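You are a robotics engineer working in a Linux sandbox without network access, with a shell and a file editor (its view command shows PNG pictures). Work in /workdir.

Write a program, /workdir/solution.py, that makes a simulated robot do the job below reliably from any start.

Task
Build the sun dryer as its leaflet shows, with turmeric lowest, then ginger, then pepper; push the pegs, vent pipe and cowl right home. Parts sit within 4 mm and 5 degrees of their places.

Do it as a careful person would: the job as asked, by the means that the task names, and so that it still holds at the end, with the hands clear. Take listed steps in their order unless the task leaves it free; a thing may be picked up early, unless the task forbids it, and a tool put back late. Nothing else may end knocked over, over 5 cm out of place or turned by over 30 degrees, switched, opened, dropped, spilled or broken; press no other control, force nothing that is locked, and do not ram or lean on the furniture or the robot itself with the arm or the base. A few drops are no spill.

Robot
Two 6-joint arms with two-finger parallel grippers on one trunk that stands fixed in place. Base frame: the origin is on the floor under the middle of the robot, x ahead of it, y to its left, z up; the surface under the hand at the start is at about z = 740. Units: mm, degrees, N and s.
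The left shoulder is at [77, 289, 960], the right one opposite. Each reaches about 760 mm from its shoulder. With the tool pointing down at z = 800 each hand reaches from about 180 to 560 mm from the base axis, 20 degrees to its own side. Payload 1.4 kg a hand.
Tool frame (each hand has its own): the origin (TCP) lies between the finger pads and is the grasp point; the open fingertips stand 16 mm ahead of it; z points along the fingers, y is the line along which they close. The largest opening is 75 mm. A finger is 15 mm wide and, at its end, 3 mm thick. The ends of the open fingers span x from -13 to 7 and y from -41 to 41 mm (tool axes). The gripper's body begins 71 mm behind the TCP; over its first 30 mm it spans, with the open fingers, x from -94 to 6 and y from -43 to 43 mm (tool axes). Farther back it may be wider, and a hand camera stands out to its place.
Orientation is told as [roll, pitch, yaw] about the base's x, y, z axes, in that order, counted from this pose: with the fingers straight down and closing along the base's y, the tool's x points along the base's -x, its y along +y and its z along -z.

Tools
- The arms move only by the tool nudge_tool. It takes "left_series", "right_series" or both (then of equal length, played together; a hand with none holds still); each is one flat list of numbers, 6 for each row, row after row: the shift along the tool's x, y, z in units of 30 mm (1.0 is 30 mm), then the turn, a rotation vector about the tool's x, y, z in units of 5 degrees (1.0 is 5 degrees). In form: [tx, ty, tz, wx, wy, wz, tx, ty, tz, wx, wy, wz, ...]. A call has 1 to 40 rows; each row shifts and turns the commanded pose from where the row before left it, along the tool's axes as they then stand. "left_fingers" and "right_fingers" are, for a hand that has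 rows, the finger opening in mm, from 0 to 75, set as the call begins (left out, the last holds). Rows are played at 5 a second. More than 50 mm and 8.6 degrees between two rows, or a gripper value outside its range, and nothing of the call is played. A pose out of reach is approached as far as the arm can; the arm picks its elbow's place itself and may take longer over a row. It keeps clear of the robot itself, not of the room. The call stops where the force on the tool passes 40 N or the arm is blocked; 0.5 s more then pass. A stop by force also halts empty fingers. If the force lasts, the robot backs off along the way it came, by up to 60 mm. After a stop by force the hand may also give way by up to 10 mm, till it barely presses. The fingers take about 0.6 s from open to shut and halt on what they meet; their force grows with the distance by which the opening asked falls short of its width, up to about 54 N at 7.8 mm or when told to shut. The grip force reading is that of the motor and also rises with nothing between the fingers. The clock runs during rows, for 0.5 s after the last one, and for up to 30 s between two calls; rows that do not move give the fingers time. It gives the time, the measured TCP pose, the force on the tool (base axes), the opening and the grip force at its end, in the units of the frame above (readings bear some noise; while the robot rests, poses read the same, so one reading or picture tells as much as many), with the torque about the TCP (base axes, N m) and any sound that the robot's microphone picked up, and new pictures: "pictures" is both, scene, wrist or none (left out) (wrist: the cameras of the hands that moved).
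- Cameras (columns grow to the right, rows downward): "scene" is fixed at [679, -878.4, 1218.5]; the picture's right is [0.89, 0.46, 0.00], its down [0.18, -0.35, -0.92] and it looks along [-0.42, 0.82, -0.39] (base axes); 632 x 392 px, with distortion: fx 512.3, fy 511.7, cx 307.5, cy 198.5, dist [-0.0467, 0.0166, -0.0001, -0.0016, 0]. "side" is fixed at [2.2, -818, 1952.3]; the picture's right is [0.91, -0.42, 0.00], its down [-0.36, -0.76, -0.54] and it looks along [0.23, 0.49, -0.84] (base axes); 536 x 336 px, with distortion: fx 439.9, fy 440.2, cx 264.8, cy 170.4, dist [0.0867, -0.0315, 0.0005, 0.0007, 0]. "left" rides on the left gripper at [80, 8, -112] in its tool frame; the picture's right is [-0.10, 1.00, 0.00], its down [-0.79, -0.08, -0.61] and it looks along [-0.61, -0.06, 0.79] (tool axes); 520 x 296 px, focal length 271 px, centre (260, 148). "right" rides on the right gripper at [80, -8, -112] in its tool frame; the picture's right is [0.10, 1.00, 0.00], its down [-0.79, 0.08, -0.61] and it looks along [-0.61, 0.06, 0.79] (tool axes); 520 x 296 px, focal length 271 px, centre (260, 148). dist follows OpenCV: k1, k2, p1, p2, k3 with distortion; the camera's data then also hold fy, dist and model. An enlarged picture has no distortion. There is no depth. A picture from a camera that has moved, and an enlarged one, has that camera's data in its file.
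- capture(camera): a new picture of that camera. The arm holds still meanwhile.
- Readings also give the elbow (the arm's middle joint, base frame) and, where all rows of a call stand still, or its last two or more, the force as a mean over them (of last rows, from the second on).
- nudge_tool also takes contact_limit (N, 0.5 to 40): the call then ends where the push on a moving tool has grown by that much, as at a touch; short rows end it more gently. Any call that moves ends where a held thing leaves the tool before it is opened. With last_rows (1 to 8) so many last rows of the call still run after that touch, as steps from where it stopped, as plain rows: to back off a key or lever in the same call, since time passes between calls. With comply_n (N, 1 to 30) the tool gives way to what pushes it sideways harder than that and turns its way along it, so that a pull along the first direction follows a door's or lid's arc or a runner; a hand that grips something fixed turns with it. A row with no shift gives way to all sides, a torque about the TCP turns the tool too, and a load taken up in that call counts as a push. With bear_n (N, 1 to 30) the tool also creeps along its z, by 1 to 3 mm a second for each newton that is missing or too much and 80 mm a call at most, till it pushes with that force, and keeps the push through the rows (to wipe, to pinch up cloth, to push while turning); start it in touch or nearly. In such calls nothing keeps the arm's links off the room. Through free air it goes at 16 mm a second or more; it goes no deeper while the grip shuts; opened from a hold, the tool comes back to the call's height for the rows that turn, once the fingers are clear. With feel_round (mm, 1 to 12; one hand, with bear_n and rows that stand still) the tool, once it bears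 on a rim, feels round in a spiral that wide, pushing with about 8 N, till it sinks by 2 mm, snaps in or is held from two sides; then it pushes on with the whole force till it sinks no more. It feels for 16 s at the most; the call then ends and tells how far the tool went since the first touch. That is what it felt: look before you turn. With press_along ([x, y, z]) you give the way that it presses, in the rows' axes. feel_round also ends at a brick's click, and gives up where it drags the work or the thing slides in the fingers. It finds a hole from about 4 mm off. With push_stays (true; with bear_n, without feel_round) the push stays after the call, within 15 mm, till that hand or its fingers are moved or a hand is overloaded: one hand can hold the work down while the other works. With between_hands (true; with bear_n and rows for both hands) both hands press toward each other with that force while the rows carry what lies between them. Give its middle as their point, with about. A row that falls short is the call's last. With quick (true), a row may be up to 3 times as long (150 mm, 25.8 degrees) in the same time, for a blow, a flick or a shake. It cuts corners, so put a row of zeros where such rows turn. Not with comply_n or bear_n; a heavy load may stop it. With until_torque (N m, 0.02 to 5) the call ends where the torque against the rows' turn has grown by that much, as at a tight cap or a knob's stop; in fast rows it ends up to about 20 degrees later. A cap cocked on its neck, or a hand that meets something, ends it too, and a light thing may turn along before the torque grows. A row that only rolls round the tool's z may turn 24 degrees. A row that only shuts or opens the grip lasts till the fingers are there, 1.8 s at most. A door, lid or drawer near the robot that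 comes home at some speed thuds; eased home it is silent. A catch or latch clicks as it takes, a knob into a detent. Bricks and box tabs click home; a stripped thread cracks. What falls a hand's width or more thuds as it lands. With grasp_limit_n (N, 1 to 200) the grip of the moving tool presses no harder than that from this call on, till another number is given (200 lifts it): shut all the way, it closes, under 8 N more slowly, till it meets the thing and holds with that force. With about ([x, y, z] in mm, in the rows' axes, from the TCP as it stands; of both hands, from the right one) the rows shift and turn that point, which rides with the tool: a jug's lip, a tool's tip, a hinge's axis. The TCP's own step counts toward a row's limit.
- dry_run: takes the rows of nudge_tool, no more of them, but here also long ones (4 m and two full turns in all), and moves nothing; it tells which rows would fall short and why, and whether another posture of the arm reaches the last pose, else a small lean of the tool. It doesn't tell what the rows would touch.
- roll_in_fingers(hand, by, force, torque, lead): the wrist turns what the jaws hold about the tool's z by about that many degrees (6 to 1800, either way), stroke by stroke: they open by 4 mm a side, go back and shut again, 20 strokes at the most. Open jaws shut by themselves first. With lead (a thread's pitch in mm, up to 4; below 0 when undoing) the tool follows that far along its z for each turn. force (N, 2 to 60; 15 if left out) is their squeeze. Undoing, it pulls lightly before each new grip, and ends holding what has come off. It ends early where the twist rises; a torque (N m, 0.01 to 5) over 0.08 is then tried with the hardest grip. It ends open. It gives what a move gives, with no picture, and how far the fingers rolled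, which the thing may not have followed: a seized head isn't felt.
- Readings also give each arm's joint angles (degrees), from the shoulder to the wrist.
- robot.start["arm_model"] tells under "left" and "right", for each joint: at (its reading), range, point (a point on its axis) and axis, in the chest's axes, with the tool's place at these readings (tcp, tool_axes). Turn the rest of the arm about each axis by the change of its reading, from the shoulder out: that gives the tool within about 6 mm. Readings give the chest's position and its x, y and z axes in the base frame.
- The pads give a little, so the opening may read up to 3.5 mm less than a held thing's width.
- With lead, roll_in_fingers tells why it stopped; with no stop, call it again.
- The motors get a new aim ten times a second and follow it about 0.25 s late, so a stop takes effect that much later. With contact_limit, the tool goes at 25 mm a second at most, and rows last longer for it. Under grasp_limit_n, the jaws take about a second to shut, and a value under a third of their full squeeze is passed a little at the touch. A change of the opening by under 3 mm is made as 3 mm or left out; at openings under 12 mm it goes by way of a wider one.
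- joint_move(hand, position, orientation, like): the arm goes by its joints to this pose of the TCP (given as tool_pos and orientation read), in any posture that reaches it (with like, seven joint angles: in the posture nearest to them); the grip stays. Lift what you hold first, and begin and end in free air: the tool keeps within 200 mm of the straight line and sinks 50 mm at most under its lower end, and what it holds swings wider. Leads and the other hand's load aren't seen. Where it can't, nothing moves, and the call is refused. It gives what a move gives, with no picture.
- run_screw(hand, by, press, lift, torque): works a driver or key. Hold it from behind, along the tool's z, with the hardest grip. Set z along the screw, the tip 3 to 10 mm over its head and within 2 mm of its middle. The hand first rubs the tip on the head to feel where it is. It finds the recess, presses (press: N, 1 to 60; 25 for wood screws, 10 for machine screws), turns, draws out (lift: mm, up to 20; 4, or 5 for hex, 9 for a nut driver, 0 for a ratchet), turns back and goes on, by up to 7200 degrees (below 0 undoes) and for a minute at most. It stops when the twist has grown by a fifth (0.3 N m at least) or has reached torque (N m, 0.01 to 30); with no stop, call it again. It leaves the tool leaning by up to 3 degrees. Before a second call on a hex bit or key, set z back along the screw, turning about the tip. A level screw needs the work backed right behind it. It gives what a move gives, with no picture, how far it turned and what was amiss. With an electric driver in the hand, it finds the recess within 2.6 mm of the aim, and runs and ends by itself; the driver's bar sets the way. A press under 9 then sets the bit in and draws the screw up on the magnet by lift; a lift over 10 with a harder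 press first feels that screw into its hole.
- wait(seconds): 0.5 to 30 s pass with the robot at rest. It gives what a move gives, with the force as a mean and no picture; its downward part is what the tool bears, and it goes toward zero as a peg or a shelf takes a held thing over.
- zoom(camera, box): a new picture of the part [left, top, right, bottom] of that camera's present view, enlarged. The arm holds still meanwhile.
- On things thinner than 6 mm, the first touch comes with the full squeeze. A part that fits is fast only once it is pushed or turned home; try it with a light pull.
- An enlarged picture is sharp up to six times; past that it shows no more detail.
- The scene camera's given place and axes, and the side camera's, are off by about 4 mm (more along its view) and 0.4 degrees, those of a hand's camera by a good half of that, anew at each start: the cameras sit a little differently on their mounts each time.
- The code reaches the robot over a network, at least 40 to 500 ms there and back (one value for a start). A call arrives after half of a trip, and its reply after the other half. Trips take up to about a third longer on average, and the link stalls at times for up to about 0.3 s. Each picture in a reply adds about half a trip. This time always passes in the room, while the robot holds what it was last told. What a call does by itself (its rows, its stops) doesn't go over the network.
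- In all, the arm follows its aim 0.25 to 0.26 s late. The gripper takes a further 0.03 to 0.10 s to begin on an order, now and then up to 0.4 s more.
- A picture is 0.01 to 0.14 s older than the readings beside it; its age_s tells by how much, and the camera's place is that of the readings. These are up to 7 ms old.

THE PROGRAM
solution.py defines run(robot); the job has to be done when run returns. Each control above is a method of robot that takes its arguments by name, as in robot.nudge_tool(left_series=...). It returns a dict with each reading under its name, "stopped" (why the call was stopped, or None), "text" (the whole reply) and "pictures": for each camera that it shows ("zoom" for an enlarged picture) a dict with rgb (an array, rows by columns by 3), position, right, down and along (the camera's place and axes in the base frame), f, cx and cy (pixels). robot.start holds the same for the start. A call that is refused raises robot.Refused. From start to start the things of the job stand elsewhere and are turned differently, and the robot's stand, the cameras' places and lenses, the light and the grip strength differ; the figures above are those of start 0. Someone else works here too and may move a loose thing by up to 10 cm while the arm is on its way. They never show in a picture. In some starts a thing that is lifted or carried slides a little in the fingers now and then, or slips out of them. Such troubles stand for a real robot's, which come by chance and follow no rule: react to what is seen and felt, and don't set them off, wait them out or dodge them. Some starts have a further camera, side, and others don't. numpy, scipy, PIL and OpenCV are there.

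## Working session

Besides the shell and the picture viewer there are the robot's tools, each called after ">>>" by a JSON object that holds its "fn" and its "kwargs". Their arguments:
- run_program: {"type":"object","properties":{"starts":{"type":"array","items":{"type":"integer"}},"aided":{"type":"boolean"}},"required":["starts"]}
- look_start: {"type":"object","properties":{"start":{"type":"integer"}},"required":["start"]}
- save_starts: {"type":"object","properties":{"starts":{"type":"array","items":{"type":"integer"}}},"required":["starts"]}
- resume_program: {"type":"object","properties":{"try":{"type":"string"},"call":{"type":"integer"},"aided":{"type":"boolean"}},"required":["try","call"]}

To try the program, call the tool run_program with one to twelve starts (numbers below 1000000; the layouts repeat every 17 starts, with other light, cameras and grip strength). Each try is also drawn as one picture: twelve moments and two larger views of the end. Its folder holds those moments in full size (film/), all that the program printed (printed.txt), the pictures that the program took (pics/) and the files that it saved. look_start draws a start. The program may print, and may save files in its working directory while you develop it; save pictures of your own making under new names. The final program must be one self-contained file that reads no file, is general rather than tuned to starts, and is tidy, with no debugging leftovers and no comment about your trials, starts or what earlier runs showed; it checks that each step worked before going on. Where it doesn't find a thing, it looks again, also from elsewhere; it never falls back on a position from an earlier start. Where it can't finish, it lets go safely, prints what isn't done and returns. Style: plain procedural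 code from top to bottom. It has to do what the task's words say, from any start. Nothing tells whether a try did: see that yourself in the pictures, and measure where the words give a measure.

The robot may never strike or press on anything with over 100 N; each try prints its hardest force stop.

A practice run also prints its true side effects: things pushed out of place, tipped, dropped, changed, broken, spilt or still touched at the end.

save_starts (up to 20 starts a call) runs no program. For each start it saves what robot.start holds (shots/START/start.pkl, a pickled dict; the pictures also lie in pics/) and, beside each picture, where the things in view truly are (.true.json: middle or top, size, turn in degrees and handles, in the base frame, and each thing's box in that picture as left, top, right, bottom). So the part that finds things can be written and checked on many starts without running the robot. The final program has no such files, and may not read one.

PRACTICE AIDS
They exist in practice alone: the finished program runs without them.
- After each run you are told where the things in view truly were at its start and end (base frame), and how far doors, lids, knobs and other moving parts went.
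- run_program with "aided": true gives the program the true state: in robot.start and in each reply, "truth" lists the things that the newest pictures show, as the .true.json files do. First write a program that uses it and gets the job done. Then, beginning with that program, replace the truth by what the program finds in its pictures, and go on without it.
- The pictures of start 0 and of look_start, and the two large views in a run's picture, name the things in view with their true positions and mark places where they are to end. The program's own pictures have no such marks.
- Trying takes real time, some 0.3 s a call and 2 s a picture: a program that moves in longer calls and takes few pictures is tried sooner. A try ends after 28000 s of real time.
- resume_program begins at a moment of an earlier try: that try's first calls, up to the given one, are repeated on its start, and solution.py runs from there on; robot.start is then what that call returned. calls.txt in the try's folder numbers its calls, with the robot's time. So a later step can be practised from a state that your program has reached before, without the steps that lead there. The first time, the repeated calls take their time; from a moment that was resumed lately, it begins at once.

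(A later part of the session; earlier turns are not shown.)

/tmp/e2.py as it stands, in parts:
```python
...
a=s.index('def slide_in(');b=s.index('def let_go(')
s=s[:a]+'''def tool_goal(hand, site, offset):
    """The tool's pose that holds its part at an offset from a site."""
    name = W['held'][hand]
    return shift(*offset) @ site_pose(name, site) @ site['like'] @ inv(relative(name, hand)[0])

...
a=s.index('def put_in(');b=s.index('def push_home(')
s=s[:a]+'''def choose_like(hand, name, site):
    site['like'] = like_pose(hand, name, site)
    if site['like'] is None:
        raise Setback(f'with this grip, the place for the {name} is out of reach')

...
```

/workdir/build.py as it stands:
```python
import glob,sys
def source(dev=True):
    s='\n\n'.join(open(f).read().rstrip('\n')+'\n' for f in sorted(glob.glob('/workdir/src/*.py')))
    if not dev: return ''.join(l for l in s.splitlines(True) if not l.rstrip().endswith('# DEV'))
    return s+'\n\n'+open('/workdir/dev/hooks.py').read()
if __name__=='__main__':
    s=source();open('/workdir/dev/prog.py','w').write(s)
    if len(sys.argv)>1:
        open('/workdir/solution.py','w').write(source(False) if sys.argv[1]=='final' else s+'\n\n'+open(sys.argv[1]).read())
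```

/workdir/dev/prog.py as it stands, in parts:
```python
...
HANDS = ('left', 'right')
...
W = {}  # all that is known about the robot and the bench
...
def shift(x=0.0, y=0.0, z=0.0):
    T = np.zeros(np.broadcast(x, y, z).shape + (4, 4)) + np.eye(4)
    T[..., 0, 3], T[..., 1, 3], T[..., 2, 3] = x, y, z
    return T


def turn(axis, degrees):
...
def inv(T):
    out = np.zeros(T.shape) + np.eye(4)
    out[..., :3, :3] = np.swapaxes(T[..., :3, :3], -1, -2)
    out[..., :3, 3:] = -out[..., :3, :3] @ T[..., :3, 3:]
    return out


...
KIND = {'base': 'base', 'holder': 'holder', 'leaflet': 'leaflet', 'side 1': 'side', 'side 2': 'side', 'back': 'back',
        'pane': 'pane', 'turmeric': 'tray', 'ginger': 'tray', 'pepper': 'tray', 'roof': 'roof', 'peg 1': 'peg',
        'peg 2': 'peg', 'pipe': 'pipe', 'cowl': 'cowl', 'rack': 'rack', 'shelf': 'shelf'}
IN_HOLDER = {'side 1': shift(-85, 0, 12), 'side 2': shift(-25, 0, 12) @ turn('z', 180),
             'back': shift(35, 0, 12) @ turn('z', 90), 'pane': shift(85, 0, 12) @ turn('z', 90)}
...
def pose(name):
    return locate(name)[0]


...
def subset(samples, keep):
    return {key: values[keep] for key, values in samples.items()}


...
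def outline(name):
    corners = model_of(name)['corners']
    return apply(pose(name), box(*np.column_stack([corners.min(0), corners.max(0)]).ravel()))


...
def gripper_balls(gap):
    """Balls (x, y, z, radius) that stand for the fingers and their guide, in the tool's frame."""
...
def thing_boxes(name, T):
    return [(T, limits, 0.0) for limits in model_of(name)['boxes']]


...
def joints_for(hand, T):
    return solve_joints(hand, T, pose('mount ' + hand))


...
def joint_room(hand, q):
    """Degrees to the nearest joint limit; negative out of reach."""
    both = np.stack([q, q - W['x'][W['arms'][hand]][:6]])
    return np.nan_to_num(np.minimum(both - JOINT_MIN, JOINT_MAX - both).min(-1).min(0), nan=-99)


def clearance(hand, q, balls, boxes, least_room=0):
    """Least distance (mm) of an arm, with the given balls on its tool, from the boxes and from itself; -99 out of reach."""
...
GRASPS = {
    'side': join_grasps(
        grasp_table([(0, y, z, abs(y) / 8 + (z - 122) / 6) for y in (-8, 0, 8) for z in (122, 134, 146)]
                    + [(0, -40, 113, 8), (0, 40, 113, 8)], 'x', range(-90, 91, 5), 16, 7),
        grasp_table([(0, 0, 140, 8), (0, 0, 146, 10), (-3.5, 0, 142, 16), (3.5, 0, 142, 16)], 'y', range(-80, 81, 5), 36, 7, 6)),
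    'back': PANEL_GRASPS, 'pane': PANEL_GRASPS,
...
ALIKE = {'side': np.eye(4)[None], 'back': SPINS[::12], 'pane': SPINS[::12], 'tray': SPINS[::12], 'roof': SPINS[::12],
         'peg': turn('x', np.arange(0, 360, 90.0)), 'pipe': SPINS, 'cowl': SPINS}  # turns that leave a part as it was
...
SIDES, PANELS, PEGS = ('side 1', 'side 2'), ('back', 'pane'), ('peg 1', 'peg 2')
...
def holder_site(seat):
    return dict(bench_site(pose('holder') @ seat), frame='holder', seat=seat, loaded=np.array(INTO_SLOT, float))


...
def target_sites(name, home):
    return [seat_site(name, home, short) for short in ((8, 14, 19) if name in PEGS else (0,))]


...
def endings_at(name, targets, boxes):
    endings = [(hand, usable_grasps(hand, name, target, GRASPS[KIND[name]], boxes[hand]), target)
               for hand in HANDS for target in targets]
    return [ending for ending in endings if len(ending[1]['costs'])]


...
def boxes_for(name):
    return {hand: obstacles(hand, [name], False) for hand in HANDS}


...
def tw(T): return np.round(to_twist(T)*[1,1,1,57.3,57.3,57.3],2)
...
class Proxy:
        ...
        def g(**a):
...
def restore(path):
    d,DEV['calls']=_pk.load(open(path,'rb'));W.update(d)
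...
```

```bash
cd /workdir; cat src/80_skills.py
```

```text
# ---------------------------------------------------------------- handling

# What takes a part, where that isn't both sides, and how high above their own origins such parts take it.
ANCHORS = {'side': (), 'pipe': ('roof',), 'cowl': ('pipe',)}
MOUTH_HEIGHTS = {'side': 125, 'roof': 28, 'pipe': 54}
LET_GO_ABOVE = {'peg': 0.5, 'tray': 0.8}  # mm; other parts are pressed lightly onto their seats
FIRM = 200  # lifts the limit on the grip's force
PINCHED_SPAN = 36  # the widest that the fingers stand about a tenon and the head of a peg that is home


def path_to(hand, goal, gap):
    name, upright = W['held'][hand], None
    balls = gripper_balls(max(gap, W['state'][hand]['gap']))
    if name:
        T = relative(name, hand)[0]
        balls = np.vstack([balls, load_balls(name, T)])
        upright = T[:3, 2] if KIND[name] == 'tray' else None
    return find_path(hand, true_joints(hand), goal, balls, obstacles(hand, [name]), upright)


def go(hand, goal, gap=None):
    """Takes an arm to true joint angles by a clear way. The fingers go to gap as it sets off if they have room, else at the end."""
    path = path_to(hand, goal, gap or 0)
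    if path is None:
        raise Setback('no clear way was found')
    sweep = np.vstack([gripper_balls(width) for width in np.linspace(W['state'][hand]['gap'], gap or 0, 5)])
    roomy = clearance(hand, true_joints(hand)[None], sweep, obstacles(hand), -20)[0] > 6
    travel(hand, path, gap if roomy else None)
    if gap is not None and not roomy:
        set_fingers(hand, gap)


def go_near(hand, poses, gap=None):
    """Goes to the first of some tool poses that is within reach and has room, or else to the roomiest."""
    name, q = W['held'][hand], joints_for(hand, poses)
    balls = gripper_balls(gap or W['state'][hand]['gap'])
    if name:
        balls = np.vstack([balls, load_balls(name, relative(name, hand)[0])])
    go(hand, q[np.minimum(clearance(hand, q, balls, obstacles(hand, [name])), 10).argmax()], gap)


def park(hand):
    if np.abs(true_joints(hand) - PARK).max() > 10:
        go(hand, PARK)


def park_both():
    for hand in HANDS:
        park(hand)


def go_to_view(hand, points, leave_out, distances):
    """Takes a hand to where its camera sees many of the points. Tells whether it found such a place."""
    view = find_view(hand, points, leave_out, distances)
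    path = None if view is None else path_to(hand, view, 12)
    if path:
        travel(hand, path, 12)
    return bool(path)


def pass_through(hand, offsets, **options):
    """Moves the tool, without turning it, through offsets from where it is."""
    start = pose(hand)
    return all(glide(hand, shift(*offset) @ start, **options) for offset in offsets)


def misfit(name, T):
    """How far a thing is from a pose, in mm and degrees, going by the nearest of its like poses."""
    offsets = inv(T @ ALIKE[KIND[name]]) @ pose(name)
    middle, turns = model_of(name)['middle'], to_twist(offsets)[:, 3:] * (1, 1, model_of(name)['turns'] > 0)
    nearest = apart(np.eye(4), offsets)[1].argmin()
    return np.linalg.norm(apply(offsets[nearest], middle) - middle), np.degrees(np.linalg.norm(turns[nearest]))


def site_pose(name, site):
    """Where a thing has to go at a site; in the dryer, that goes by where the parts that take it really are."""
    if site['frame'] != 'base':
        return (pose(site['frame']) if site['frame'] else np.eye(4)) @ site['seat']
    anchors, base = ANCHORS.get(KIND[name], SIDES), pose('base')
    if name in PEGS:
        anchors = [min(SIDES, key=lambda side: apart(W['seated'][side], site['seat'])[0])]
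    if not anchors:
        return base @ site['seat']
    real = np.array([apply(relative(other, 'base')[0], (0, 0, MOUTH_HEIGHTS[KIND[other]]))[0] for other in anchors])
    ideal = np.array([apply(W['seated'][other], (0, 0, MOUTH_HEIGHTS[KIND[other]]))[0] for other in anchors])
    skew = np.degrees((real[0, 1] - real[-1, 1]) / (ideal[0, 0] - ideal[-1, 0])) if len(anchors) == 2 else 0.0
    return base @ shift(*(real - ideal).mean(0)) @ turn('z', skew) @ site['seat']


def in_tool_spread(name, T, mm, degrees):
    """Covariance, in a held thing's axes, from standard deviations in the tool's; T is its pose in the tool."""
    A = adjoint(inv(T))
    return without_spin(name, A @ spread(mm, degrees) @ A.T)


def lose(name):
    """Notes that a thing is no longer where it was known, and keeps the arms off that part of the bench."""
    (x0, y0, _), (x1, y1, top) = outline(name).min(0), outline(name).max(0)
    W['unseen'].append((x0 - 100, x1 + 100, y0 - 100, y1 + 100, 0, min(top, TABLE + 195), 0))
    W['things'].remove(name)


def check_place(name, pictures):
    """Makes sure that a thing still stands where it was seen."""
    before = pose(name)
    spreads = [level_spread(name, before, 0.3, 0.3), level_spread(name, before, 10, 7)]
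    matches = study_together(pictures, name, spreads)
    log('  place', name, np.round(matches, 2), misfit(name, before))  # DEV
    if max(matches, default=1) > GOOD_MATCH and misfit(name, before)[0] < 8:
        return
    if max(matches, default=1) < GOOD_MATCH:
        for T in lookalikes(name, before)[::-1] if W['nodes'][name]['parent'] is None else ():
            put(name, None, T, level_spread(name, T, 4, 4))
            if max(study_together(pictures, name, spreads[:1]), default=0) > GOOD_MATCH:
                break
        else:
            lose(name)
    raise Setback(f'the {name} was not where it had been seen')


def check_grip(hand, pictures):
    """Measures how the held thing sits in the fingers; it can slide and turn between their pads."""
    name = W['held'][hand]
    T = relative(name, hand)[0]
    spreads = [in_tool_spread(name, T, (1.2, 0.15, 1.2), (0.5, 2, 0.5)), in_tool_spread(name, T, (8, 0.3, 8), (1.5, 12, 1.5))]
    matches = study_together(pictures, name, spreads)
    log('  grip', name, np.round(matches, 2), 'slid', tw(relative(name, hand)[0] @ inv(W['nodes'][name]['pose'])))  # DEV
    if W['state'][hand]['gap'] < 1.5:
        raise Setback(f'the {name} slipped out of the fingers')
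    return max(matches, default=0) > GOOD_MATCH


def look_at(cameras, points, names):
    """Enlarged pictures of some points, with the named things fitted to them."""
    pictures = [picture for picture in (snapshot(camera, points) for camera in cameras) if picture]
    for picture in pictures:
        study(picture, names)
    return pictures


def dryer(leave_out=None):
    return ['base'] + [name for name in W['seated'] if name != leave_out]


def take(name, plan):
    """Looks at a thing from close by, grips it, lifts it and checks the grip."""
    hand, approach, hover = plan['hand'], plan['approach'], shift(*plan['hover'])
    opening = plan['openings'] + plan['slant'] / 2
    park(OTHER[hand])
    go_near(hand, np.array([shift(z=up) @ pose(name) @ approach @ shift(z=-back)
                            for back, up in ((65, 0), (45, 25), (25, 45), (0, 60), (45, 0), (0, 42))]), opening)
    study(snapshot(hand), [other for other in W['things'] if other != name])
    check_place(name, look_at([hand, 'scene'], outline(name), []))
    log_truth(name)  # DEV
    go(hand, joints_for(hand, hover @ pose(name) @ approach))
    settle(hand, hover @ pose(name) @ approach, 1.2)
    check_place(name, look_at([hand], outline(name), []))
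    goal = pose(name) @ approach
    settle(hand, hover @ goal, 1.2)
    if not glide(hand, goal, 5, contact_limit=14) and not glide(hand, goal, 4, contact_limit=10):
        raise Setback('the fingers met something')
    settle(hand, goal, 1.2, (0, 0, 0), 3)
    log('  before grip', tw(inv(pose(hand)) @ goal))  # DEV
    set_fingers(hand, 0, grasp_limit_n=FIRM)
    if not -4.4 < W['state'][hand]['gap'] - plan['widths'] < 2 + plan['slant'] / 2:
        set_fingers(hand, opening)
        raise Setback(f'the fingers missed the {name}')
    in_hand = from_twist(to_twist(relative(name, hand)[0] @ approach) * (1, 0, 1, 0, 1, 0)) @ inv(plan['poses'])
    put(name, hand, in_hand, in_tool_spread(name, in_hand, (0.8, 0.3, 0.8), 0.8))
    W['held'][hand] = name
    W['seated'].pop(name, None)
    W['pushed'].discard(name)
    pass_through(hand, plan['lift'], pace=6)
    check_grip(hand, look_at([hand, 'scene'], outline(name), []))
    mm, degrees = apart(inv(in_hand), inv(relative(name, hand)[0]))
    if mm > 7 or degrees > 12:
        raise Setback(f'the {name} slid in the fingers')


def like_pose(hand, name, site):
    """The like pose in which the held thing goes to a site most easily with the grip as it is, or None."""
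    grasp = dict(poses=inv(relative(name, hand)[0])[None], widths=np.array([W['grip']['widths']]),
                 openings=np.array([W['grip']['openings']]))
    costs = rate_grasps(hand, name, dict(site, pose=site_pose(name, site)), grasp, obstacles(hand, [name], False), -1.5)[:, 0]
    return ALIKE[KIND[name]][costs.argmin()] if np.isfinite(costs.min()) else None


def look_at_work(hand, name, site, helper=False):
    """Measures a held part together with what is to take it; the other hand's camera can add a view."""
    points = np.vstack([outline(name), apply(site_pose(name, site) @ inv(pose(name)), outline(name))])
    fixed = {'base': dryer(), 'holder': ['holder'], None: []}[site['frame']]
    helper = helper and go_to_view(OTHER[hand], points, [name], (200, 380))
    pictures = look_at(['scene', hand] + [OTHER[hand]] * helper, points, [])
    if fixed:
        matches = study_together(pictures, fixed[0], [level_spread(fixed[0], pose(fixed[0]), mm, mm / 2) for mm in (0.2, 6)])
        for other in fixed[1:]:
            loosen(other, without_spin(other, spread(0.15, 0.15)))
        matches += [fit['match'] for picture in pictures for fit in study(picture, fixed[1:])]
        if max(matches, default=1) < FAIR_MATCH:
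            raise Setback(f'the {fixed[0]} was not where it had been seen')
    seen = check_grip(hand, pictures)
    log('  doubt', doubt(name, 'base'), 'helper', helper)  # DEV
    park(OTHER[hand])
    return seen


def tool_goal(hand, site, offset):
    """The tool's pose that holds its part at an offset from a site."""
    name = W['held'][hand]
    return shift(*offset) @ site_pose(name, site) @ site['like'] @ inv(relative(name, hand)[0])


def slide(hand, T, way):
    """Takes the tool by feel through offsets from a pose. Tells whether it got to the last without being held up."""
    for last, offset in zip(way, way[1:]):
        goal, direction = shift(*offset) @ T, (offset - last) / np.linalg.norm(offset - last)
        for _ in range(2):
            glide(hand, goal, 4, contact_limit=16)
            lag = (goal - pose(hand))[:3, 3] @ direction
            log('  at', offset, 'lag', lag, tw(inv(goal) @ pose(hand)))  # DEV
            if lag < 2.6:
                break
        else:
            return False
    return True


def draw_out(hand, T, site):
    """Takes a part back out the way it came; T is the tool's pose at the way's end. Tells whether it came free."""
    relax(hand)
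    here = (pose(hand) - T)[:3, 3]
    return slide(hand, T, [here] + [offset for offset in site['loaded'][::-1] if np.linalg.norm(offset) > np.linalg.norm(here) + 4])


def comes_to_rest(hand, name, site):
    """Brings a part that has passed its way in to rest. Tells whether it is then seen to be in its place."""
    if KIND[name] not in LET_GO_ABOVE:
        glide(hand, tool_goal(hand, site, (0, 0, -1.5)), 2, contact_limit=12)
    look_at_work(hand, name, site)
    if name in TRAYS:
        settle(hand, tool_goal(hand, site, (0, 0, LET_GO_ABOVE['tray'])), 0.9)
    mm, degrees = misfit(name, site_pose(name, site))
    log('  held misfit', mm, degrees)  # DEV
    if name in PEGS:
        return mm < 6 and degrees < 25
    return mm < (3.2 if site['frame'] else 6) and degrees < 6


def let_go(hand, name, site):
    """Takes the push off a thing that stands, opens the fingers, backs away and sees where it has come to rest."""
    relax(hand)
    T = pose(name)
    set_fingers(hand, W['grip']['openings'])
    W['held'][hand] = None
    if site['frame']:
        put(name, site['frame'], inv(pose(site['frame'])) @ T, without_spin(name, spread(0.8, 0.8)))
    else:
        T = shift(*T[:2, 3], site['seat'][2, 3]) @ inv(shift(*site['seat'][:3, 3])) @ site['seat'] @ site['like']
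        put(name, None, T, level_spread(name, T, 2.5, 2.5))
    if 'home' in site:
        W['seated'][name] = site['home']
    pass_through(hand, site['empty'])
    pictures = look_at([hand, 'scene'], outline(name), dryer(name))
    wide = without_spin(name, spread(5, 5)) if site['frame'] else level_spread(name, T, 10, 10)
    matches = study_together(pictures, name, [wide * 0, wide])
    log('  result', name, np.round(matches, 2), misfit(name, site_pose(name, site)))  # DEV
    log_truth(name)  # DEV
    if max(matches, default=1) < FAIR_MATCH:
        raise Setback(f'the {name} did not stay where it was put')


def choose_like(hand, name, site):
    site['like'] = like_pose(hand, name, site)
    if site['like'] is None:
        raise Setback(f'with this grip, the place for the {name} is out of reach')


def put_in(hand, name, site):
    """Carries the held thing to a site and puts it in; where it is held up, it is drawn back and measured anew."""
    look, mouth, *inside = site['loaded']
    steps = int(np.linalg.norm(inside[0] - mouth) / 4.5) + 2 if inside else 1
    way = np.vstack([np.linspace(mouth, (inside + [mouth])[0], steps)] + inside[1:] + [(0, 0, LET_GO_ABOVE.get(KIND[name], 0))])
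    inward = (way[1] - way[0]) / np.linalg.norm(way[1] - way[0])
    choose_like(hand, name, site)
    go_near(hand, np.array([tool_goal(hand, site, look + (0, 0, rise)) for rise in (25, 12, 0)]))
    look_at_work(hand, name, site)
    for tried in range(4):
        choose_like(hand, name, site)
        go(hand, joints_for(hand, tool_goal(hand, site, look)))
        settle(hand, tool_goal(hand, site, look), 1.2)
        seen = look_at_work(hand, name, site, tried > 0)
        if site['frame'] and not tried and (not seen or doubt(name, site['frame']) > 0.8):
            look_at_work(hand, name, site, True)
        log_truth(name)  # DEV
        checkpoint('hover ' + name)  # DEV
        end = tool_goal(hand, site, np.cross(inward, RNG.normal(0, 0.5 * max(tried - 1, 0), 3)))
        settle(hand, shift(*look) @ end, 1.5)
        settle(hand, shift(*mouth) @ end, 0.7, inward)
        snaps = W['snaps']
        try:
            rests = slide(hand, end, way) and comes_to_rest(hand, name, site)
        except Setback:
            draw_out(hand, end, site)
            raise
        if rests and name in ('pipe', 'cowl') and 'home' in site:
            push_home(hand, name, snaps)
        if rests or not draw_out(hand, end, site):
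            return let_go(hand, name, site)
    raise Setback(f'the {name} would not go in')


def push_home(hand, name, snaps):
    """Presses the held pipe or cowl down until it snaps in; snaps is the count from before it was set on."""
    for _ in range(2):
        if W['snaps'] == snaps:
            relax(hand)
            press_down(hand, pose(name)[:3, 3])
    if W['snaps'] > snaps:
        W['pushed'].add(name)


def shortfall(name):
    """How far a peg stands out of its tenon beyond its head's length."""
    return -(inv(site_pose(name, seat_site(name, W['seated'][name]))) @ pose(name))[0, 3]


def pinch_home(name):
    """Squeezes a peg that has been started home between two fingers, so that the push doesn't shift the dryer."""
    site, (poses, costs), choices = seat_site(name, W['seated'][name]), pinch_poses(20000), []
    short = shortfall(name)
    behind, opening = shift(-max(short - 13, 0)), min(48 + 2 * max(short, 0), 75)
    for hand in HANDS:
        boxes, rooms, gaps = obstacles(hand, [name], False), [], []
        for offset, gap in ((shift(z=30) @ behind, opening), (behind, opening), (np.eye(4), 46)):
            q = joints_for(hand, site_pose(name, site) @ offset @ poses)
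            rooms.append(joint_room(hand, q))
            gaps.append(clearance(hand, q, gripper_balls(gap), boxes))
        room, gap = np.min(rooms, 0), np.min(gaps, 0)
        choices += [dict(hand=hand, poses=poses[k], costs=costs[k] + 15 / room[k] + 2 / gap[k])
                    for k in np.flatnonzero((room > 1.5) & (gap > 0.5))]
    plan = cheapest(choices)
    hand = plan['hand']
    log('  pinch', hand, short, plan['costs'], len(choices), tw(plan['poses']))  # DEV

    def goal(offset):
        return site_pose(name, site) @ offset @ plan['poses']

    park(OTHER[hand])
    go(hand, joints_for(hand, goal(shift(z=30) @ behind)), opening)
    settle(hand, goal(shift(z=18) @ behind), 1.5)
    look_at([hand, 'scene'], np.vstack([outline(name), apply(site_pose(name, site), box(-30, 40, -35, 35, -20, 20))]), dryer())
    settle(hand, goal(shift(z=18) @ behind), 1.0)
    if not glide(hand, goal(behind), 4, contact_limit=14) and not glide(hand, goal(behind), 3, contact_limit=10):
        raise Setback('the fingers met something')
    settle(hand, goal(np.eye(4)), 0.8, (0, 0, 0), 4)
    checkpoint('pinch ' + name)  # DEV
    for force in (FIRM, FIRM):
        set_fingers(hand, 0, grasp_limit_n=force)
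    span = W['state'][hand]['gap']
    for force in (15, 4):  # let go at once, a peg springs back
        set_fingers(hand, 0, grasp_limit_n=force)
    for force in (4, FIRM):
        set_fingers(hand, 52, grasp_limit_n=force)
    pass_through(hand, RISE)
    put(name, 'base', inv(pose('base')) @ site_pose(name, site), spread((1.5, 0.4, 0.4), 1.5))
    pictures = look_at([hand, 'scene'], outline(name), dryer(name))
    matches = study_together(pictures, name, [np.zeros((6, 6)), np.diag([short ** 2, 0, 0, 0, 0, 0])])
    log('  pinched', span, np.round(matches, 2), tw(inv(site_pose(name, site)) @ pose(name)))  # DEV
    log_truth(name)  # DEV
    if max(matches, default=1) < FAIR_MATCH:
        raise Setback(f'the {name} is not in its hole')
    if span < PINCHED_SPAN and shortfall(name) < 2:
        W['pushed'].add(name)


def inspect_peg(name):
    """Looks at a peg anew from close by. One that stands out again is no longer done."""
    points = apply(pose(name), box(-40, 40, -25, 25, -10, 20))
    hand = HANDS[int(points[:, 1].mean() < 0)]
    park(OTHER[hand])
    cameras = [hand] * go_to_view(hand, np.vstack([outline(name), points]), [name], (170, 280)) + ['scene']
    pictures = look_at(cameras, points, dryer(name))
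    matches = study_together(pictures, name, [spread((1, 0.2, 0.2), 0.5), spread((8, 0.5, 0.5), 1)])
    log('  inspected', name, np.round(matches, 2), shortfall(name))  # DEV
    log_truth(name)  # DEV
    if max(matches, default=1) < FAIR_MATCH or shortfall(name) > 2.5:
        W['pushed'].discard(name)
        W['done'].discard(name)
```

```bash
cd /workdir; cat src/90_job.py; cat dev/hooks.py; cat dev/sum.sh; cat dev/t_flat.py; cat dev/drop.py
```

```text
# ---------------------------------------------------------------- the job

SURVEY = np.array([[-10, -5, 85, 78, 105, -100], [15, -5, 90, 75, 115, -90], [40, -10, 95, 70, 120, -100],
                   [60, 20, 75, 60, 110, -100], [45, 35, 55, 70, 110, -100], [25, 5, 85, 75, 90, 0],
                   [35, 10, 80, 70, 75, 90]], float)  # joint angles that hold a hand's camera high over the bench
OVER_BENCH, OVER_BACK = (0, 900, -900, 900, 0, TABLE + 175, 0), (580, 900, -900, 900, 0, TABLE + 275, 0)
BY_SIZE = ('base', 'holder', 'roof') + SIDES + PANELS + TRAYS + ('leaflet', 'pipe', 'cowl') + PEGS
MOST_SETBACKS, MOST_TRIES = 14, 14


def survey_pictures(scatter):
    """Pictures of the whole bench from high above; scatter (degrees) gives other viewpoints."""
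    park_both()
    pictures = [snapshot('scene')]
    for hand in HANDS:
        poses = SURVEY + RNG.uniform(-scatter, scatter, SURVEY.shape) * (1.5, 0.7, 0.7, 0.7, 1, 2)
        for q in poses[clearance(hand, poses, gripper_balls(12), obstacles(hand)) > 25]:
            path = path_to(hand, q, 12)
            if path:
                travel(hand, path, 12)
                pictures.append(snapshot(hand))
        park(hand)
    return pictures


def close_pictures(name):
    """Pictures from several sides of the place where a thing was last known."""
    x, y, _ = outline(name).mean(0)
    hand, pictures = HANDS[int(y < 0)], []
    for _ in range(4):
        if go_to_view(hand, box(x - 80, x + 80, y - 80, y + 80, TABLE + 20, TABLE + 120), [], (280, 450)):
            pictures.append(snapshot(hand))
            study(pictures[-1], W['things'])
    park(hand)
    return pictures


def find_rack(pictures):
    """Finds the holder with the four boards that stand in it at the start."""
    if find('rack', pictures):
        W['nodes']['holder'] = W['nodes'].pop('rack')
        W['things'][-1:] = ['holder', *IN_HOLDER]
        for name, T in IN_HOLDER.items():
            put(name, 'holder', T, spread((0.5, 0.5, 0.2), 0.3) + level_spread(name, T, 1.0, 0.3))


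def still_there(pictures, name):
    """Whether pictures show a thing where it was, or show too little of that place to tell."""
    now = dict(state=dict(W['state']))
    loosen(name, level_spread(name, pose(name), *((0.7, 0.5) if name in W['seated'] else (2, 1.5))))
    shown = by_sight(pictures, name)[0][:4]
    match = study_stored(shown, name)
    log('   still', name, len(shown), match)  # DEV
    revisit(now)
    return len(shown) < 2 or match > (POOR_MATCH if name in W['done'] else FAIR_MATCH)


def seek_again(name, pictures):
    """Searches for a part that was lost. One that was built in and lies nowhere else is only hidden in the dryer."""
    slots = [site for site in slots_for(name) if apart(site['pose'], pose(name))[0] < 200]
    pictures = close_pictures(name) + pictures
    note_seek(name, pictures)  # DEV
    found = find(name, pictures, [site['pose'] for site in slots])
    slots = [site for site in slots if found and np.less(misfit(name, site['pose']), (5, 15 if name in PEGS else 6)).all()]
    if not found and name in W['done']:
        W['things'].append(name)
        return
    W['seated'].pop(name, None)
    for site in slots[:1]:
        put(name, site['frame'], inv(pose(site['frame'])) @ pose(name), without_spin(name, spread(0.8, 0.8)))
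        if 'home' in site:
            W['seated'][name] = site['home']
    if name not in W['seated']:
        W['done'].discard(name)
        W['pushed'].discard(name)


def seek(name, pictures):
    if name in W['homes']:
        seek_again(name, pictures)
    elif name == 'holder' and name not in W['nodes']:
        find_rack(pictures)
    elif name not in IN_HOLDER or 'holder' in W['nodes']:
        find(name, pictures)


def survey(needed):
    """Looks over the bench, checks what is known and finds what isn't. It looks again from elsewhere for what is needed."""
    pictures = []
    for scatter in (6 * bool(W['setbacks']), 12, 20):
        new, sought = survey_pictures(scatter), []
        pictures = new + pictures[:16]
        for name in BY_SIZE:
            if name in W['things'] and not still_there(new, name):
                lose(name)
            if name not in W['things']:
                seek(name, pictures)
                sought.append(name)
        name_trays(pictures, [name for name in TRAYS if name in sought and name in W['things'] and name not in W['done']])
        if all(name in W['things'] for name in needed):
            still_there(new, 'shelf')
            note_bench(pictures)
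            W['unseen'] += [OVER_BACK] * ('leaflet' not in W['things'])
            note_survey(pictures)  # DEV
            return
    raise Setback('not found: ' + ', '.join(name for name in needed if name not in W['things']))


def set_aside(hand, name):
    """Puts a held part back where it came from or, failing that, on a free place."""
    sites = [W['grip']['source']] + sorted(stopover_sites(name, 2000), key=lambda site: site['cost'])[:200]
    usable = (site for site in sites if like_pose(hand, name, site) is not None)
    for site in itertools.islice(usable, 3):
        try:
            return put_in(hand, name, site)
        except Setback as problem:
            log('  SETBACK aside', problem)  # DEV
            if not W['held'][hand] or W['state'][hand]['gap'] < 1.5:
                return None
    for _ in range(12):
        lower = shift(z=-min(25, outline(name)[:, 2].min() - TABLE + 3)) @ pose(hand)
        if not joint_room(hand, joints_for(hand, lower)) > 0 or not glide(hand, lower, 4, contact_limit=8):
            break
    relax(hand)
    return set_fingers(hand, W['grip']['openings'])


def free_hands():
    """Leaves both hands empty and clear of the work, whatever state a step was left in."""
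    for hand in HANDS:
        name = W['held'][hand]
        if name and W['state'][hand]['gap'] > 1.5:
            set_aside(hand, name)
        if W['held'][hand]:
            put(name, None, pose(name), np.eye(6))
            W['held'][hand] = None
            lose(name)
        if pose(hand)[2, 3] < TABLE + 260:
            relax(hand)
            balls, boxes = gripper_balls(W['state'][hand]['gap']), obstacles(hand)
            poses = np.array([shift(z=up) @ pose(hand) @ shift(z=-back) for up, back in ((40, 0), (25, 20), (0, 40), (20, 0))])
            gaps = np.minimum(clearance(hand, joints_for(hand, poses), balls, boxes), 12)
            if gaps.max() > -20:
                glide(hand, poses[gaps.argmax()], 6, contact_limit=20)


def attempt(name, step, *arguments):
    """Tries a step for a part. After a setback it first frees the hands and looks over the bench again."""
    try:
        if W['upset'] or name not in W['things']:
            free_hands()
            survey(['base', name])
            W['upset'] = False
        else:
            step(name, *arguments)
    except Setback as problem:
        log('SETBACK', name, problem)  # DEV
        W['setbacks'] += 1
        W['upset'] = True
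        if W['setbacks'] > MOST_SETBACKS:
            raise


def move(name, plan):
    log('PLAN', name, plan['hand'], plan['costs'], plan['target']['frame'], tw(plan['poses']))  # DEV
    checkpoint(name)  # DEV
    W['grip'] = plan
    take(name, plan)
    put_in(plan['hand'], name, plan['target'])


def make_handy(name, later):
    """Moves a part that could not go straight to its seat at its step to a place from which it can."""
    if all(plan['costs'] > 40 for plan in direct_plans(name, site_of(name), later['endings'], later['boxes'])):
        plans = relays(name, site_of(name), boxes_for(name), later['endings'], later['boxes'])
        if plans:
            move(name, cheapest(plans))
    W['handy'].add(name)


def is_home(name):
    if name not in W['seated'] or (name in PUSH_FITS and name not in W['pushed']):
        return False
    mm, degrees = misfit(name, pose('base') @ W['homes'][name])
    log('  home?', name, mm, degrees)  # DEV
    return mm < (2.8 if name in TRAYS else 3.3) and (degrees < 4.2 or name in PEGS)


def advance(name):
    """Does the next thing that brings a part toward its home."""
    if is_home(name):
        W['done'].add(name)
    elif name in PEGS and name in W['seated'] and misfit(name, pose('base') @ W['seated'][name])[0] < 24:
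        pinch_home(name)
    else:
        move(name, choose_plan(name))


def build():
    W['unseen'] = [OVER_BENCH, OVER_BACK]
    survey(('base',) + STEPS)
    steps = plan_steps()
    W['homes'] = {name: step['home'] for name, step in steps.items()}
    log('front', heading(W['homes']['back']), {name: round(step['cost']) for name, step in steps.items()})  # DEV
    for name in PUSH_FITS:  # the growing dryer can bar the way to small parts that lie close to it
        for _ in range(6):
            if name not in W['handy']:
                attempt(name, make_handy, steps[name])
    assemble()


def assemble():
    tries = dict.fromkeys(STEPS, 0)
    while len(W['done']) < len(STEPS):
        name = next(name for name in STEPS if name not in W['done'])
        tries[name] += 1
        if tries[name] > MOST_TRIES:
            raise Setback(f'the {name} did not come to sit in its place')
        attempt(name, advance)
        if name in (PEGS[-1], STEPS[-1]) and name in W['done']:
            for peg in PEGS:
                attempt(peg, inspect_peg)


def run(robot):
    W['robot'] = robot
    W['robot'] = dev_start(robot)  # DEV
    start_filter(robot.start)
    for stint in (build, free_hands, park_both):
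        try:
            stint()
        except Setback as problem:
            print('Stopped:', problem)
    left_over = [name for name in STEPS if name not in W['done']]
    print('Not done: ' + ', '.join(left_over) if left_over else 'The dryer is built.')
    dev_end()  # DEV
# ---- dev hooks
import os as _os,pickle as _pk,time as _tm,json as _js,glob as _gl
np.set_printoptions(precision=2,suppress=True,linewidth=170)
DEV=dict(log=None,calls=0,truth=[],t=0,pics=0,t0=_tm.time())
_NAME={'slate dryer base':'base','dryer side':'side','black back panel':'back','turmeric tray':'turmeric','ginger tray':'ginger','pepper tray':'pepper','framed front pane':'pane','glazed dryer roof':'roof','roof peg':'peg','black vent pipe':'pipe','vent cowl':'cowl','panel holder':'holder','sun dryer leaflet':'leaflet'}
def log(*a):
    s=' '.join(f'{x:.2f}' if isinstance(x,float) else str(x) for x in a)
    if DEV['log']: DEV['log'].write(s+'\n');DEV['log'].flush()
    elif DEV.get('echo'): print(s)
def tw(T): return np.round(to_twist(T)*[1,1,1,57.3,57.3,57.3],2)
def note_fit(picture,name,fit):
    d=apart(relative(name,picture['eye'])[0],fit['pose'])
    log(f"      fit {picture['camera']} f{picture['f']:.0f} {name} m{fit['match']:.2f} n{fit['worth']:.0f} w{fit['width']:.1f} d{d[0]:.1f}mm {d[1]:.1f}deg")
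class Proxy:
    def __init__(s,r): s.r=r;s.start=r.start;s.Refused=r.Refused;DEV['truth']=r.start.get('truth',[])
    def __getattr__(s,k):
        f=getattr(s.r,k)
        def g(**a):
            r=f(**a);DEV['calls']+=1;DEV['t']=r.get('time_s',DEV['t']);DEV['reply']=r
            if r.get('truth'): DEV['truth']=r['truth'];keep_truth()
            h=[h for h in HANDS if h+'_series' in a]
            o=f"  [{DEV['calls']}] {DEV['t']:.0f}s {k}"
            if h:
                h=h[0];rows=np.reshape(a[h+'_series'],(-1,6))
                o+=f" {h} n{len(rows)} {np.linalg.norm(rows[:,:3],axis=1).sum()*30:.1f}mm pos{r[h+'_tool_pos']} F{r.get(h+'_mean force',r[h+'_ft_force'])} gap{r[h+'_finger_gap']} g{r[h+'_finger_force']}"
            o+=' '+' '.join(f'{x}={y}' for x,y in a.items() if not x.endswith('_series'))
            if r.get('stopped'): o+=' STOPPED '+str(r['stopped'])
            extra=[l for l in r['text'].splitlines() if not l.startswith(('time_s','left_','right_','chest','left joints','right joints'))]
            if extra and k not in('zoom','capture'): o+=' || '+' '.join(extra)[:400]
            log(o);return r
        return g
def dev_start(robot):
    DEV['log']=open('log.txt','w');DEV['s']=int(_os.getcwd().split('start')[-1].split('_')[0]);return Proxy(robot)
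def checkpoint(tag):
    d={k:v for k,v in W.items() if k not in('robot','layers','pictures')}
    _pk.dump((d,DEV['calls']),open(f"ck_{DEV['calls']:04d}_{tag.replace(' ','')}.pkl",'wb'));log('== checkpoint',tag,'call',DEV['calls'],f"cpu {_tm.process_time():.0f} wall {_tm.time()-DEV['t0']:.0f}")
def restore(path):
    d,DEV['calls']=_pk.load(open(path,'rb'));W.update(d)
def _tpose(t):
    n=_NAME[t['name']];c=t['centre'];T=shift(c[0],c[1],t['foot_top_z'][0])@turn('z',t['yaw'])
    if n=='side': return T@shift(-5)
    if n=='leaflet': return T@turn('z',90)@shift(-96.5)@REST_POSES[n][0]
    return T@REST_POSES[KIND.get(n,n)][0]
def dev_layout(s):
    th={}
    for f in sorted(_gl.glob(f'/workdir/shots/{s%17}/pics/*.true.json')):
        for t in _js.load(open(f))['things']:
            if t['name'] in _NAME: th[(t['name'],tuple(t['centre']))]=t
    out={}
    for t in sorted(th.values(),key=lambda t:-t['centre'][1]):
        n=_NAME[t['name']]
        if n in('side','peg'): n+=' 2' if n+' 1' in out else ' 1'
        out[n]=_tpose(t)
    if 'holder' not in out: out['holder']=out['side 1']@inv(IN_HOLDER['side 1'])
    return out
def log_truth(name):
    """true middle of a thing against the estimate, in the dryer's axes"""
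    c=apply(pose(name),model_of(name)['middle'])[0]
    L=[t for t in DEV['truth'] if _NAME.get(t['name'])==name.split()[0]]
    if not L: return
    t=min(L,key=lambda t:np.linalg.norm(t['centre']-c));B=pose('base')
    log('    truth',name,'in base',(t['centre']-DEV.get('tbase',B[:3,3]))@B[:3,:3],'est',apply(inv(B),c)[0],'yaw',t['yaw'],'est',round(heading(pose(name)),1),'tilt',t.get('tilt'),t['foot_top_z'],t['size'])
def note_picture(picture,names):
    if not DEV['log'] or not picture or picture.get('noted'): return
    picture['noted']=1;_os.makedirs('snap',exist_ok=True)
    d={k:v for k,v in W.items() if k not in('robot','layers','pictures')}
    picture.setdefault('call',DEV['calls']);k=picture['call']
    while _os.path.exists(f'snap/{k}.pkl'): k=str(k)+'b'
    _pk.dump((d,picture,list(names)),open(f'snap/{k}.pkl','wb'));log('    snap',k)
def note_survey(pictures):
    if DEV['log'] and not _os.path.exists('survey.pkl'):
        _pk.dump(({k:v for k,v in W.items() if k not in('robot','layers')},[{k:v for k,v in p.items() if k!='shades'} for p in pictures],DEV['truth']),open('survey_done.pkl','wb'))
def keep_truth():
    for t in DEV['truth']:
        if _NAME.get(t['name'])=='base': DEV['tbase']=np.array(t['centre'])-(0,0,20)
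    if 'tbase' not in DEV or not W.get('homes'): return
    R=pose('base')[:3,:3]
    for t in DEV['truth']:
        n=_NAME.get(t['name']);c=(t['centre']-DEV['tbase'])@R
        names=[m for m in STEPS if m.split()[0]==n]
        if names:
            m=min(names,key=lambda m:np.linalg.norm(apply(pose(m),model_of(m)['middle'])[0]-t['centre']))
            DEV.setdefault('off',{})[m]=(c-apply(W['homes'][m],model_of(m)['middle'])[0],t['tilt'])
def dev_end():
    if DEV['truth']:
        control('capture',camera='scene');o=DEV.get('off',{})
        log('VERDICT',' '.join(f"{m}:{np.linalg.norm(o[m][0]):.1f}" for m in STEPS if m in o));log('OFFS',{m:np.round(v[0],1).tolist() for m,v in o.items()})
    checkpoint('end');print('setbacks',W['setbacks'],'cpu',round(_tm.process_time()))
def note_seek(name,pictures):
    if DEV['log'] and name in W['nodes'] and DEV.setdefault('seeks',{}).setdefault(name,0)<2:
        DEV['seeks'][name]+=1
        _pk.dump(({k:v for k,v in W.items() if k not in('robot','layers')},[{k:v for k,v in p.items() if k!='shades'} for p in pictures],DEV['truth'],name),open(f"seek_{DEV['calls']:04d}_{name.replace(' ','')}.pkl",'wb'))
        log('  SEEK',name,[(t['centre'],t['yaw'],t['tilt'],t['foot_top_z']) for t in DEV['truth'] if _NAME.get(t['name'])==name.split()[0]])
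#!/bin/bash
# usage: sum.sh runprefix
for d in /workdir/runs/$1_*; do echo "== $(basename $d) L$(( ${d##*start} % 17 )): $(tr '\n' '|' < $d/printed.txt | cut -c1-200)"; grep -E 'SETBACK|VERDICT|SEEK|DROPPED' $d/log.txt -n | cut -c1-170; done
from tools import *
import glob,time
for run,name in [a.split(':') for a in sys.argv[1:]]:
    W.clear();restore(sorted(glob.glob(f'/workdir/runs/{run}/ck_*end.pkl'))[-1])
    print(run,name,tw(pose(name)),'x',pose(name)[:3,0],'z',pose(name)[:3,2],'unseen',len(W['unseen']))
    src,boxes=site_of(name),boxes_for(name);G=GRASPS[KIND[name]]
    for h in HANDS:
        room=reach_at(h,name,src,G['poses'])[1].max(0)
        u=usable_grasps(h,name,src,G,boxes[h]);print(h,'reach',(room>1.5).sum(),'usable',len(u['costs']),[tw(p).tolist() for p in u['poses'][:2]])
    t=time.time()
    try: p=choose_plan(name);print('plan',p['hand'],p['costs'],p['target']['frame'],tw(p['poses']),p['slant'])
    except Setback as e: print(e)
    print(time.time()-t)
# fault injection: my own program opens its fingers early in a carry
MOST_SETBACKS=9
_travel=travel
def let_fall(name,hand,path):
    R=DEV['rng'];q=np.vstack([np.linspace(a,b,60) for a,b in zip(path,path[1:])]);P=tool_at(hand,q)[:,:3,3]
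    d=np.r_[0,np.cumsum(np.linalg.norm(np.diff(P,axis=0),axis=1))];s=R.uniform(0,70)
    at=lambda x:np.array([q[min(np.searchsorted(d,v),len(q)-1)] for v in x])
    follow(hand,at(np.linspace(0,s,int(s/15)+2)));follow(hand,at(s+np.array([12,26,40])),W['state'][hand]['gap']+7);set_fingers(hand,0)
    log('DROPPED',name,s,outline(name)[:,2].min()-TABLE);raise Setback('let fall')
def travel(hand,path,gap=None):
    if 'rng' not in DEV:
        DEV['rng']=np.random.default_rng(DEV['s'])
        DEV['drop']=set([['side 1','ginger','pipe'],['side 2','roof','cowl'],['back','peg 1','pipe'],['pepper','pane','cowl'],['side 2','peg 2','turmeric'],['back','roof','peg 2']][DEV['s']%6])
    name=W['held'][hand]
    if name in DEV['drop']: DEV['drop'].discard(name);let_fall(name,hand,path)
    _travel(hand,path,gap)
```

```bash
cd /workdir/dev; cat tools.py | head -60; cat > t_flat2.py <<'E'
from tools import *
import glob,time
for run,name in [a.split(':') for a in sys.argv[1:]]:
    W.clear();restore(sorted(glob.glob(f'/workdir/runs/{run}/ck_*end.pkl'))[-1])
    print('=====',run,name,tw(pose(name)),'x',pose(name)[:3,0],'z',pose(name)[:3,2],'unseen',len(W['unseen']))
    print('holder',tw(pose('holder')),'in holder',tw(inv(pose('holder'))@pose(name)))
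    c=outline(name).mean(0)
    print('near unseen',[np.round(u).tolist() for u in W['unseen'] if u[0]-100<c[0]<u[1]+100 and u[2]-100<c[1]<u[3]+100])
    boxes=boxes_for(name)
    endings=endings_at(name,target_sites(name,W['homes'][name]),boxes)
    source=holder_site(IN_HOLDER[name])
    e2=endings_at(name,[dict(source,cost=20)],boxes)
    print('endings',[(h,len(g['costs'])) for h,g,t in endings],[(h,len(g['costs'])) for h,g,t in e2])
    likes=ALIKE[KIND[name]]
    if name in PANELS: likes=np.concatenate([likes,likes@shift(z=124)@turn('x',180)])
    for hand in HANDS:
        G=GRASPS[KIND[name]];G=subset(G,G['widths']<20)
        out=[]
        for slant in range(-48,49,8):
            ap=(likes[:,None]@G['poses']@turn('x',slant)).reshape(-1,4,4)
            T=pose(name)@ap
            q=joints_for(hand,np.array([T,T@shift(z=-25),T@shift(z=-45),shift(z=45+2.5*abs(slant))@T]))
            room=joint_room(hand,q)
            ok=room.min(0)>1.5
            balls=gripper_balls(G['openings'].max()+abs(slant)/2)
            own=thing_boxes(name,pose(name))
            g0=clearance(hand,q[0][ok],balls,own);g1=clearance(hand,q[0][ok],balls,boxes[hand]);g2=clearance(hand,q[0][ok],balls,boxes[hand][:2])
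            print(hand,slant,'reach0',(room[0]>1.5).sum(),'all',ok.sum(),'own',(g0>1).sum(),'room',(g2>1).sum(),'env',(g1>1).sum(),'both',((g0>1)&(g1>1)).sum(), np.minimum(g0,g1).max(initial=-99).round(1))
E
python3 ../build.py; python3 t_flat2.py "042_start211:side 2" "042_start216:side 2" "042_start218:back" 2>&1 | grep -v 'reach0 0 '
```

```text
import os
os.environ['OPENBLAS_NUM_THREADS']='1'
import sys,pickle,json,glob,time
sys.path.insert(0,'/workdir/dev')
import prog
from prog import *
from PIL import Image
np.set_printoptions(precision=2,suppress=True,linewidth=170)
NAME={'slate dryer base':'base','dryer side':'side','black back panel':'back','turmeric tray':'turmeric','ginger tray':'ginger','pepper tray':'pepper','framed front pane':'pane','glazed dryer roof':'roof','roof peg':'peg','black vent pipe':'pipe','vent cowl':'cowl','panel holder':'holder','sun dryer leaflet':'leaflet'}
def tpose(t):
    n=NAME[t['name']];c=t['centre'];T=shift(c[0],c[1],t['foot_top_z'][0])@turn('z',t['yaw'])
    if n=='side': return T@shift(-5)
    if n=='leaflet': return T@turn('z',90)@shift(-96.5)@REST_POSES[n][0]
    return T@REST_POSES[KIND.get(n,n)][0]
def layout(s):
    th={}
    for f in sorted(glob.glob(f'/workdir/shots/{s%17}/pics/*.true.json')):
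        for t in json.load(open(f))['things']:
            if t['name'] in NAME: th[(t['name'],tuple(t['centre']))]=t
    out={}
    for t in sorted(th.values(),key=lambda t:-t['centre'][1]):
        n=NAME[t['name']]
        if n in('side','peg'): n+=' 2' if n+' 1' in out else ' 1'
        out[n]=tpose(t)
    if 'holder' not in out: out['holder']=out['side 1']@inv(IN_HOLDER['side 1'])
    return out
def start_of(s): return pickle.load(open(f'/workdir/shots/{s}/start.pkl','rb'))
def set_truth(s,mm=.4,deg=.3):
    for n,T in layout(s).items():
        put(n,None,T,level_spread(n,T,mm,deg));W['things'].append(n)
def overlay(pic,names=None,scale=2,gamma=1):
    img=cv2.resize(pic['rgb'],None,fx=scale,fy=scale,interpolation=cv2.INTER_CUBIC)
    if gamma!=1: img=(255*(img/255.)**gamma).astype(np.uint8)
    for n in names or W['things']:
        S=edge_samples(pic,model_of(n),relative(n,pic['eye'])[0],stage(pic['camera'],[n]))
        for u,nn in zip(S['uv'],S['normal']):
            t=np.array([nn[1],-nn[0]])*.7
            a,b=[tuple(int(round(v)) for v in (((u+w*t)+.5)*scale-.5)*16) for w in(-1,1)]
            cv2.line(img,a,b,(0,255,0),1,cv2.LINE_AA,4)
    return img
def sheet(ims,cols,path='/tmp/m.png',labels=None):
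    H=max(i.shape[0] for i in ims);Wd=max(i.shape[1] for i in ims);rows=-(-len(ims)//cols)
    m=np.zeros((rows*H,cols*Wd,3),np.uint8)
    for k,i in enumerate(ims):
        m[k//cols*H:k//cols*H+i.shape[0],k%cols*Wd:k%cols*Wd+i.shape[1]]=i
        if labels: cv2.putText(m,str(labels[k]),(k%cols*Wd+4,k//cols*H+14),0,.5,(255,255,0))
    Image.fromarray(m).save(path)
def load_survey(s):
    f=sorted(glob.glob(f'/workdir/runs/*_start{s}/survey.pkl'))[-1]
    d,pics,truth=pickle.load(open(f,'rb'));W.clear();W.update(d);return pics,truth
===== 042_start211 side 2 [ 444.67 -321.21  789.46  -68.31   72.14   51.32] x [ 0.14 -0.11 -0.98] z [ 0.21  0.97 -0.08] unseen 12
holder [ 531.13 -388.1   739.51   -0.11    0.12  -72.23] in holder [ -90.11  -62.05   49.73 -114.05   20.89  100.49]
near unseen [[388.0, 406.0, -267.0, -198.0, 0.0, 775.0, 0.0], [406.0, 436.0, -312.0, -267.0, 0.0, 775.0, 0.0]]
endings [('left', 182), ('right', 286)] [('right', 280)]
left -48 reach0 166 all 145 own 8 room 130 env 0 both 0 -5.7
left -40 reach0 181 all 164 own 114 room 148 env 0 both 0 -5.8
left -32 reach0 192 all 188 own 130 room 161 env 0 both 0 -11.2
left -24 reach0 205 all 204 own 163 room 29 env 0 both 0 -17.9
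left -16 reach0 205 all 202 own 180 room 0 env 0 both 0 -19.0
left -8 reach0 208 all 97 own 82 room 0 env 0 both 0 -19.2
left 0 reach0 201 all 75 own 54 room 0 env 0 both 0 -38.0
left 8 reach0 249 all 122 own 72 room 0 env 0 both 0 -19.0
left 16 reach0 199 all 197 own 119 room 0 env 0 both 0 -18.1
left 24 reach0 184 all 177 own 84 room 6 env 0 both 0 -9.6
left 32 reach0 170 all 166 own 70 room 97 env 0 both 0 -10.5
left 40 reach0 164 all 156 own 63 room 141 env 0 both 0 -7.3
left 48 reach0 154 all 145 own 3 room 130 env 0 both 0 -6.5
right -48 reach0 177 all 137 own 14 room 123 env 0 both 0 -5.7
right -40 reach0 158 all 133 own 94 room 120 env 0 both 0 -5.8
right -32 reach0 141 all 126 own 89 room 89 env 0 both 0 -11.5
right -24 reach0 125 all 110 own 86 room 5 env 0 both 0 -17.9
right -16 reach0 39 all 22 own 18 room 0 env 0 both 0 -19.2
right 16 reach0 5 all 0 own 0 room 0 env 0 both 0 -99.0
right 24 reach0 11 all 1 own 0 room 1 env 0 both 0 -19.0
right 32 reach0 33 all 21 own 0 room 21 env 0 both 0 -14.1
right 40 reach0 25 all 14 own 1 room 13 env 0 both 0 -7.3
right 48 reach0 24 all 11 own 0 room 10 env 0 both 0 -6.5
===== 042_start216 side 2 [ 504.73 -256.64  780.03   48.82   79.97  -48.82] x [ 0. -0. -1.] z [ 0.46 -0.89  0.  ] unseen 11
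holder [ 548.19 -404.77  739.62   -0.21   -0.12  -62.66] in holder [-151.4    29.37   41.      0.2    90.12    0.05]
near unseen [[451.0, 553.0, -312.0, -234.0, 0.0, 775.0, 0.0]]
endings [('left', 314), ('right', 312)] [('right', 194)]
right -40 reach0 1 all 0 own 0 room 0 env 0 both 0 -99.0
right -32 reach0 8 all 1 own 0 room 1 env 0 both 0 -20.2
right -24 reach0 18 all 11 own 0 room 11 env 0 both 0 -16.8
right -16 reach0 34 all 23 own 2 room 0 env 0 both 0 -11.0
right -8 reach0 58 all 38 own 9 room 0 env 0 both 0 -11.6
right 0 reach0 80 all 48 own 36 room 0 env 0 both 0 -20.1
right 8 reach0 72 all 63 own 50 room 0 env 0 both 0 -11.6
right 16 reach0 77 all 73 own 58 room 0 env 0 both 0 -12.8
right 24 reach0 76 all 75 own 58 room 75 env 0 both 0 -11.6
right 32 reach0 75 all 71 own 53 room 71 env 0 both 0 -11.4
right 40 reach0 74 all 62 own 46 room 62 env 0 both 0 -14.9
right 48 reach0 72 all 50 own 9 room 50 env 0 both 0 -17.3
===== 042_start218 back [ 512.22 -324.45  773.62    4.49 -124.32 -125.87] x [-1.   -0.07  0.  ] z [-0.07  1.    0.01] unseen 12
holder [ 482.21 -305.37  739.98   -0.23    0.29  -86.22] in holder [ 21.    28.49  33.83  69.19 -68.36 -69.48]
near unseen []
endings [('left', 88), ('right', 112)] [('right', 832)]
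left -48 reach0 448 all 206 own 0 room 206 env 0 both 0 -4.5
left -40 reach0 650 all 528 own 0 room 528 env 0 both 0 -5.8
left -32 reach0 770 all 730 own 572 room 730 env 2 both 2 1.3
left -24 reach0 886 all 846 own 676 room 846 env 0 both 0 -1.7
left -16 reach0 1286 all 956 own 806 room 0 env 0 both 0 -6.9
left -8 reach0 1874 all 1458 own 1096 room 0 env 0 both 0 -10.6
left 0 reach0 2068 all 1930 own 1584 room 0 env 0 both 0 -19.0
left 8 reach0 1962 all 1536 own 1082 room 0 env 0 both 0 -10.7
left 16 reach0 1334 all 990 own 582 room 0 env 0 both 0 -10.1
left 24 reach0 910 all 882 own 436 room 882 env 0 both 0 -9.0
left 32 reach0 792 all 756 own 352 room 756 env 0 both 0 -9.0
left 40 reach0 672 all 544 own 0 room 544 env 0 both 0 -7.0
left 48 reach0 462 all 220 own 0 room 220 env 0 both 0 -2.4
right -48 reach0 1164 all 976 own 0 room 976 env 0 both 0 -4.7
right -40 reach0 1152 all 1018 own 0 room 1018 env 0 both 0 -5.4
right -32 reach0 1142 all 1052 own 528 room 1052 env 0 both 0 -6.8
right -24 reach0 1122 all 996 own 496 room 996 env 0 both 0 -7.1
right -16 reach0 944 all 758 own 512 room 0 env 0 both 0 -11.6
right -8 reach0 568 all 380 own 276 room 0 env 0 both 0 -13.3
right 0 reach0 214 all 84 own 46 room 0 env 0 both 0 -20.0
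right 8 reach0 500 all 322 own 224 room 0 env 0 both 0 -15.8
right 16 reach0 948 all 752 own 518 room 0 env 0 both 0 -13.0
right 24 reach0 1128 all 1000 own 510 room 1000 env 0 both 0 -9.0
right 32 reach0 1146 all 1050 own 544 room 1050 env 0 both 0 -7.6
right 40 reach0 1152 all 1024 own 0 room 1024 env 0 both 0 -7.3
right 48 reach0 1168 all 990 own 0 room 990 env 0 both 0 -7.2
```

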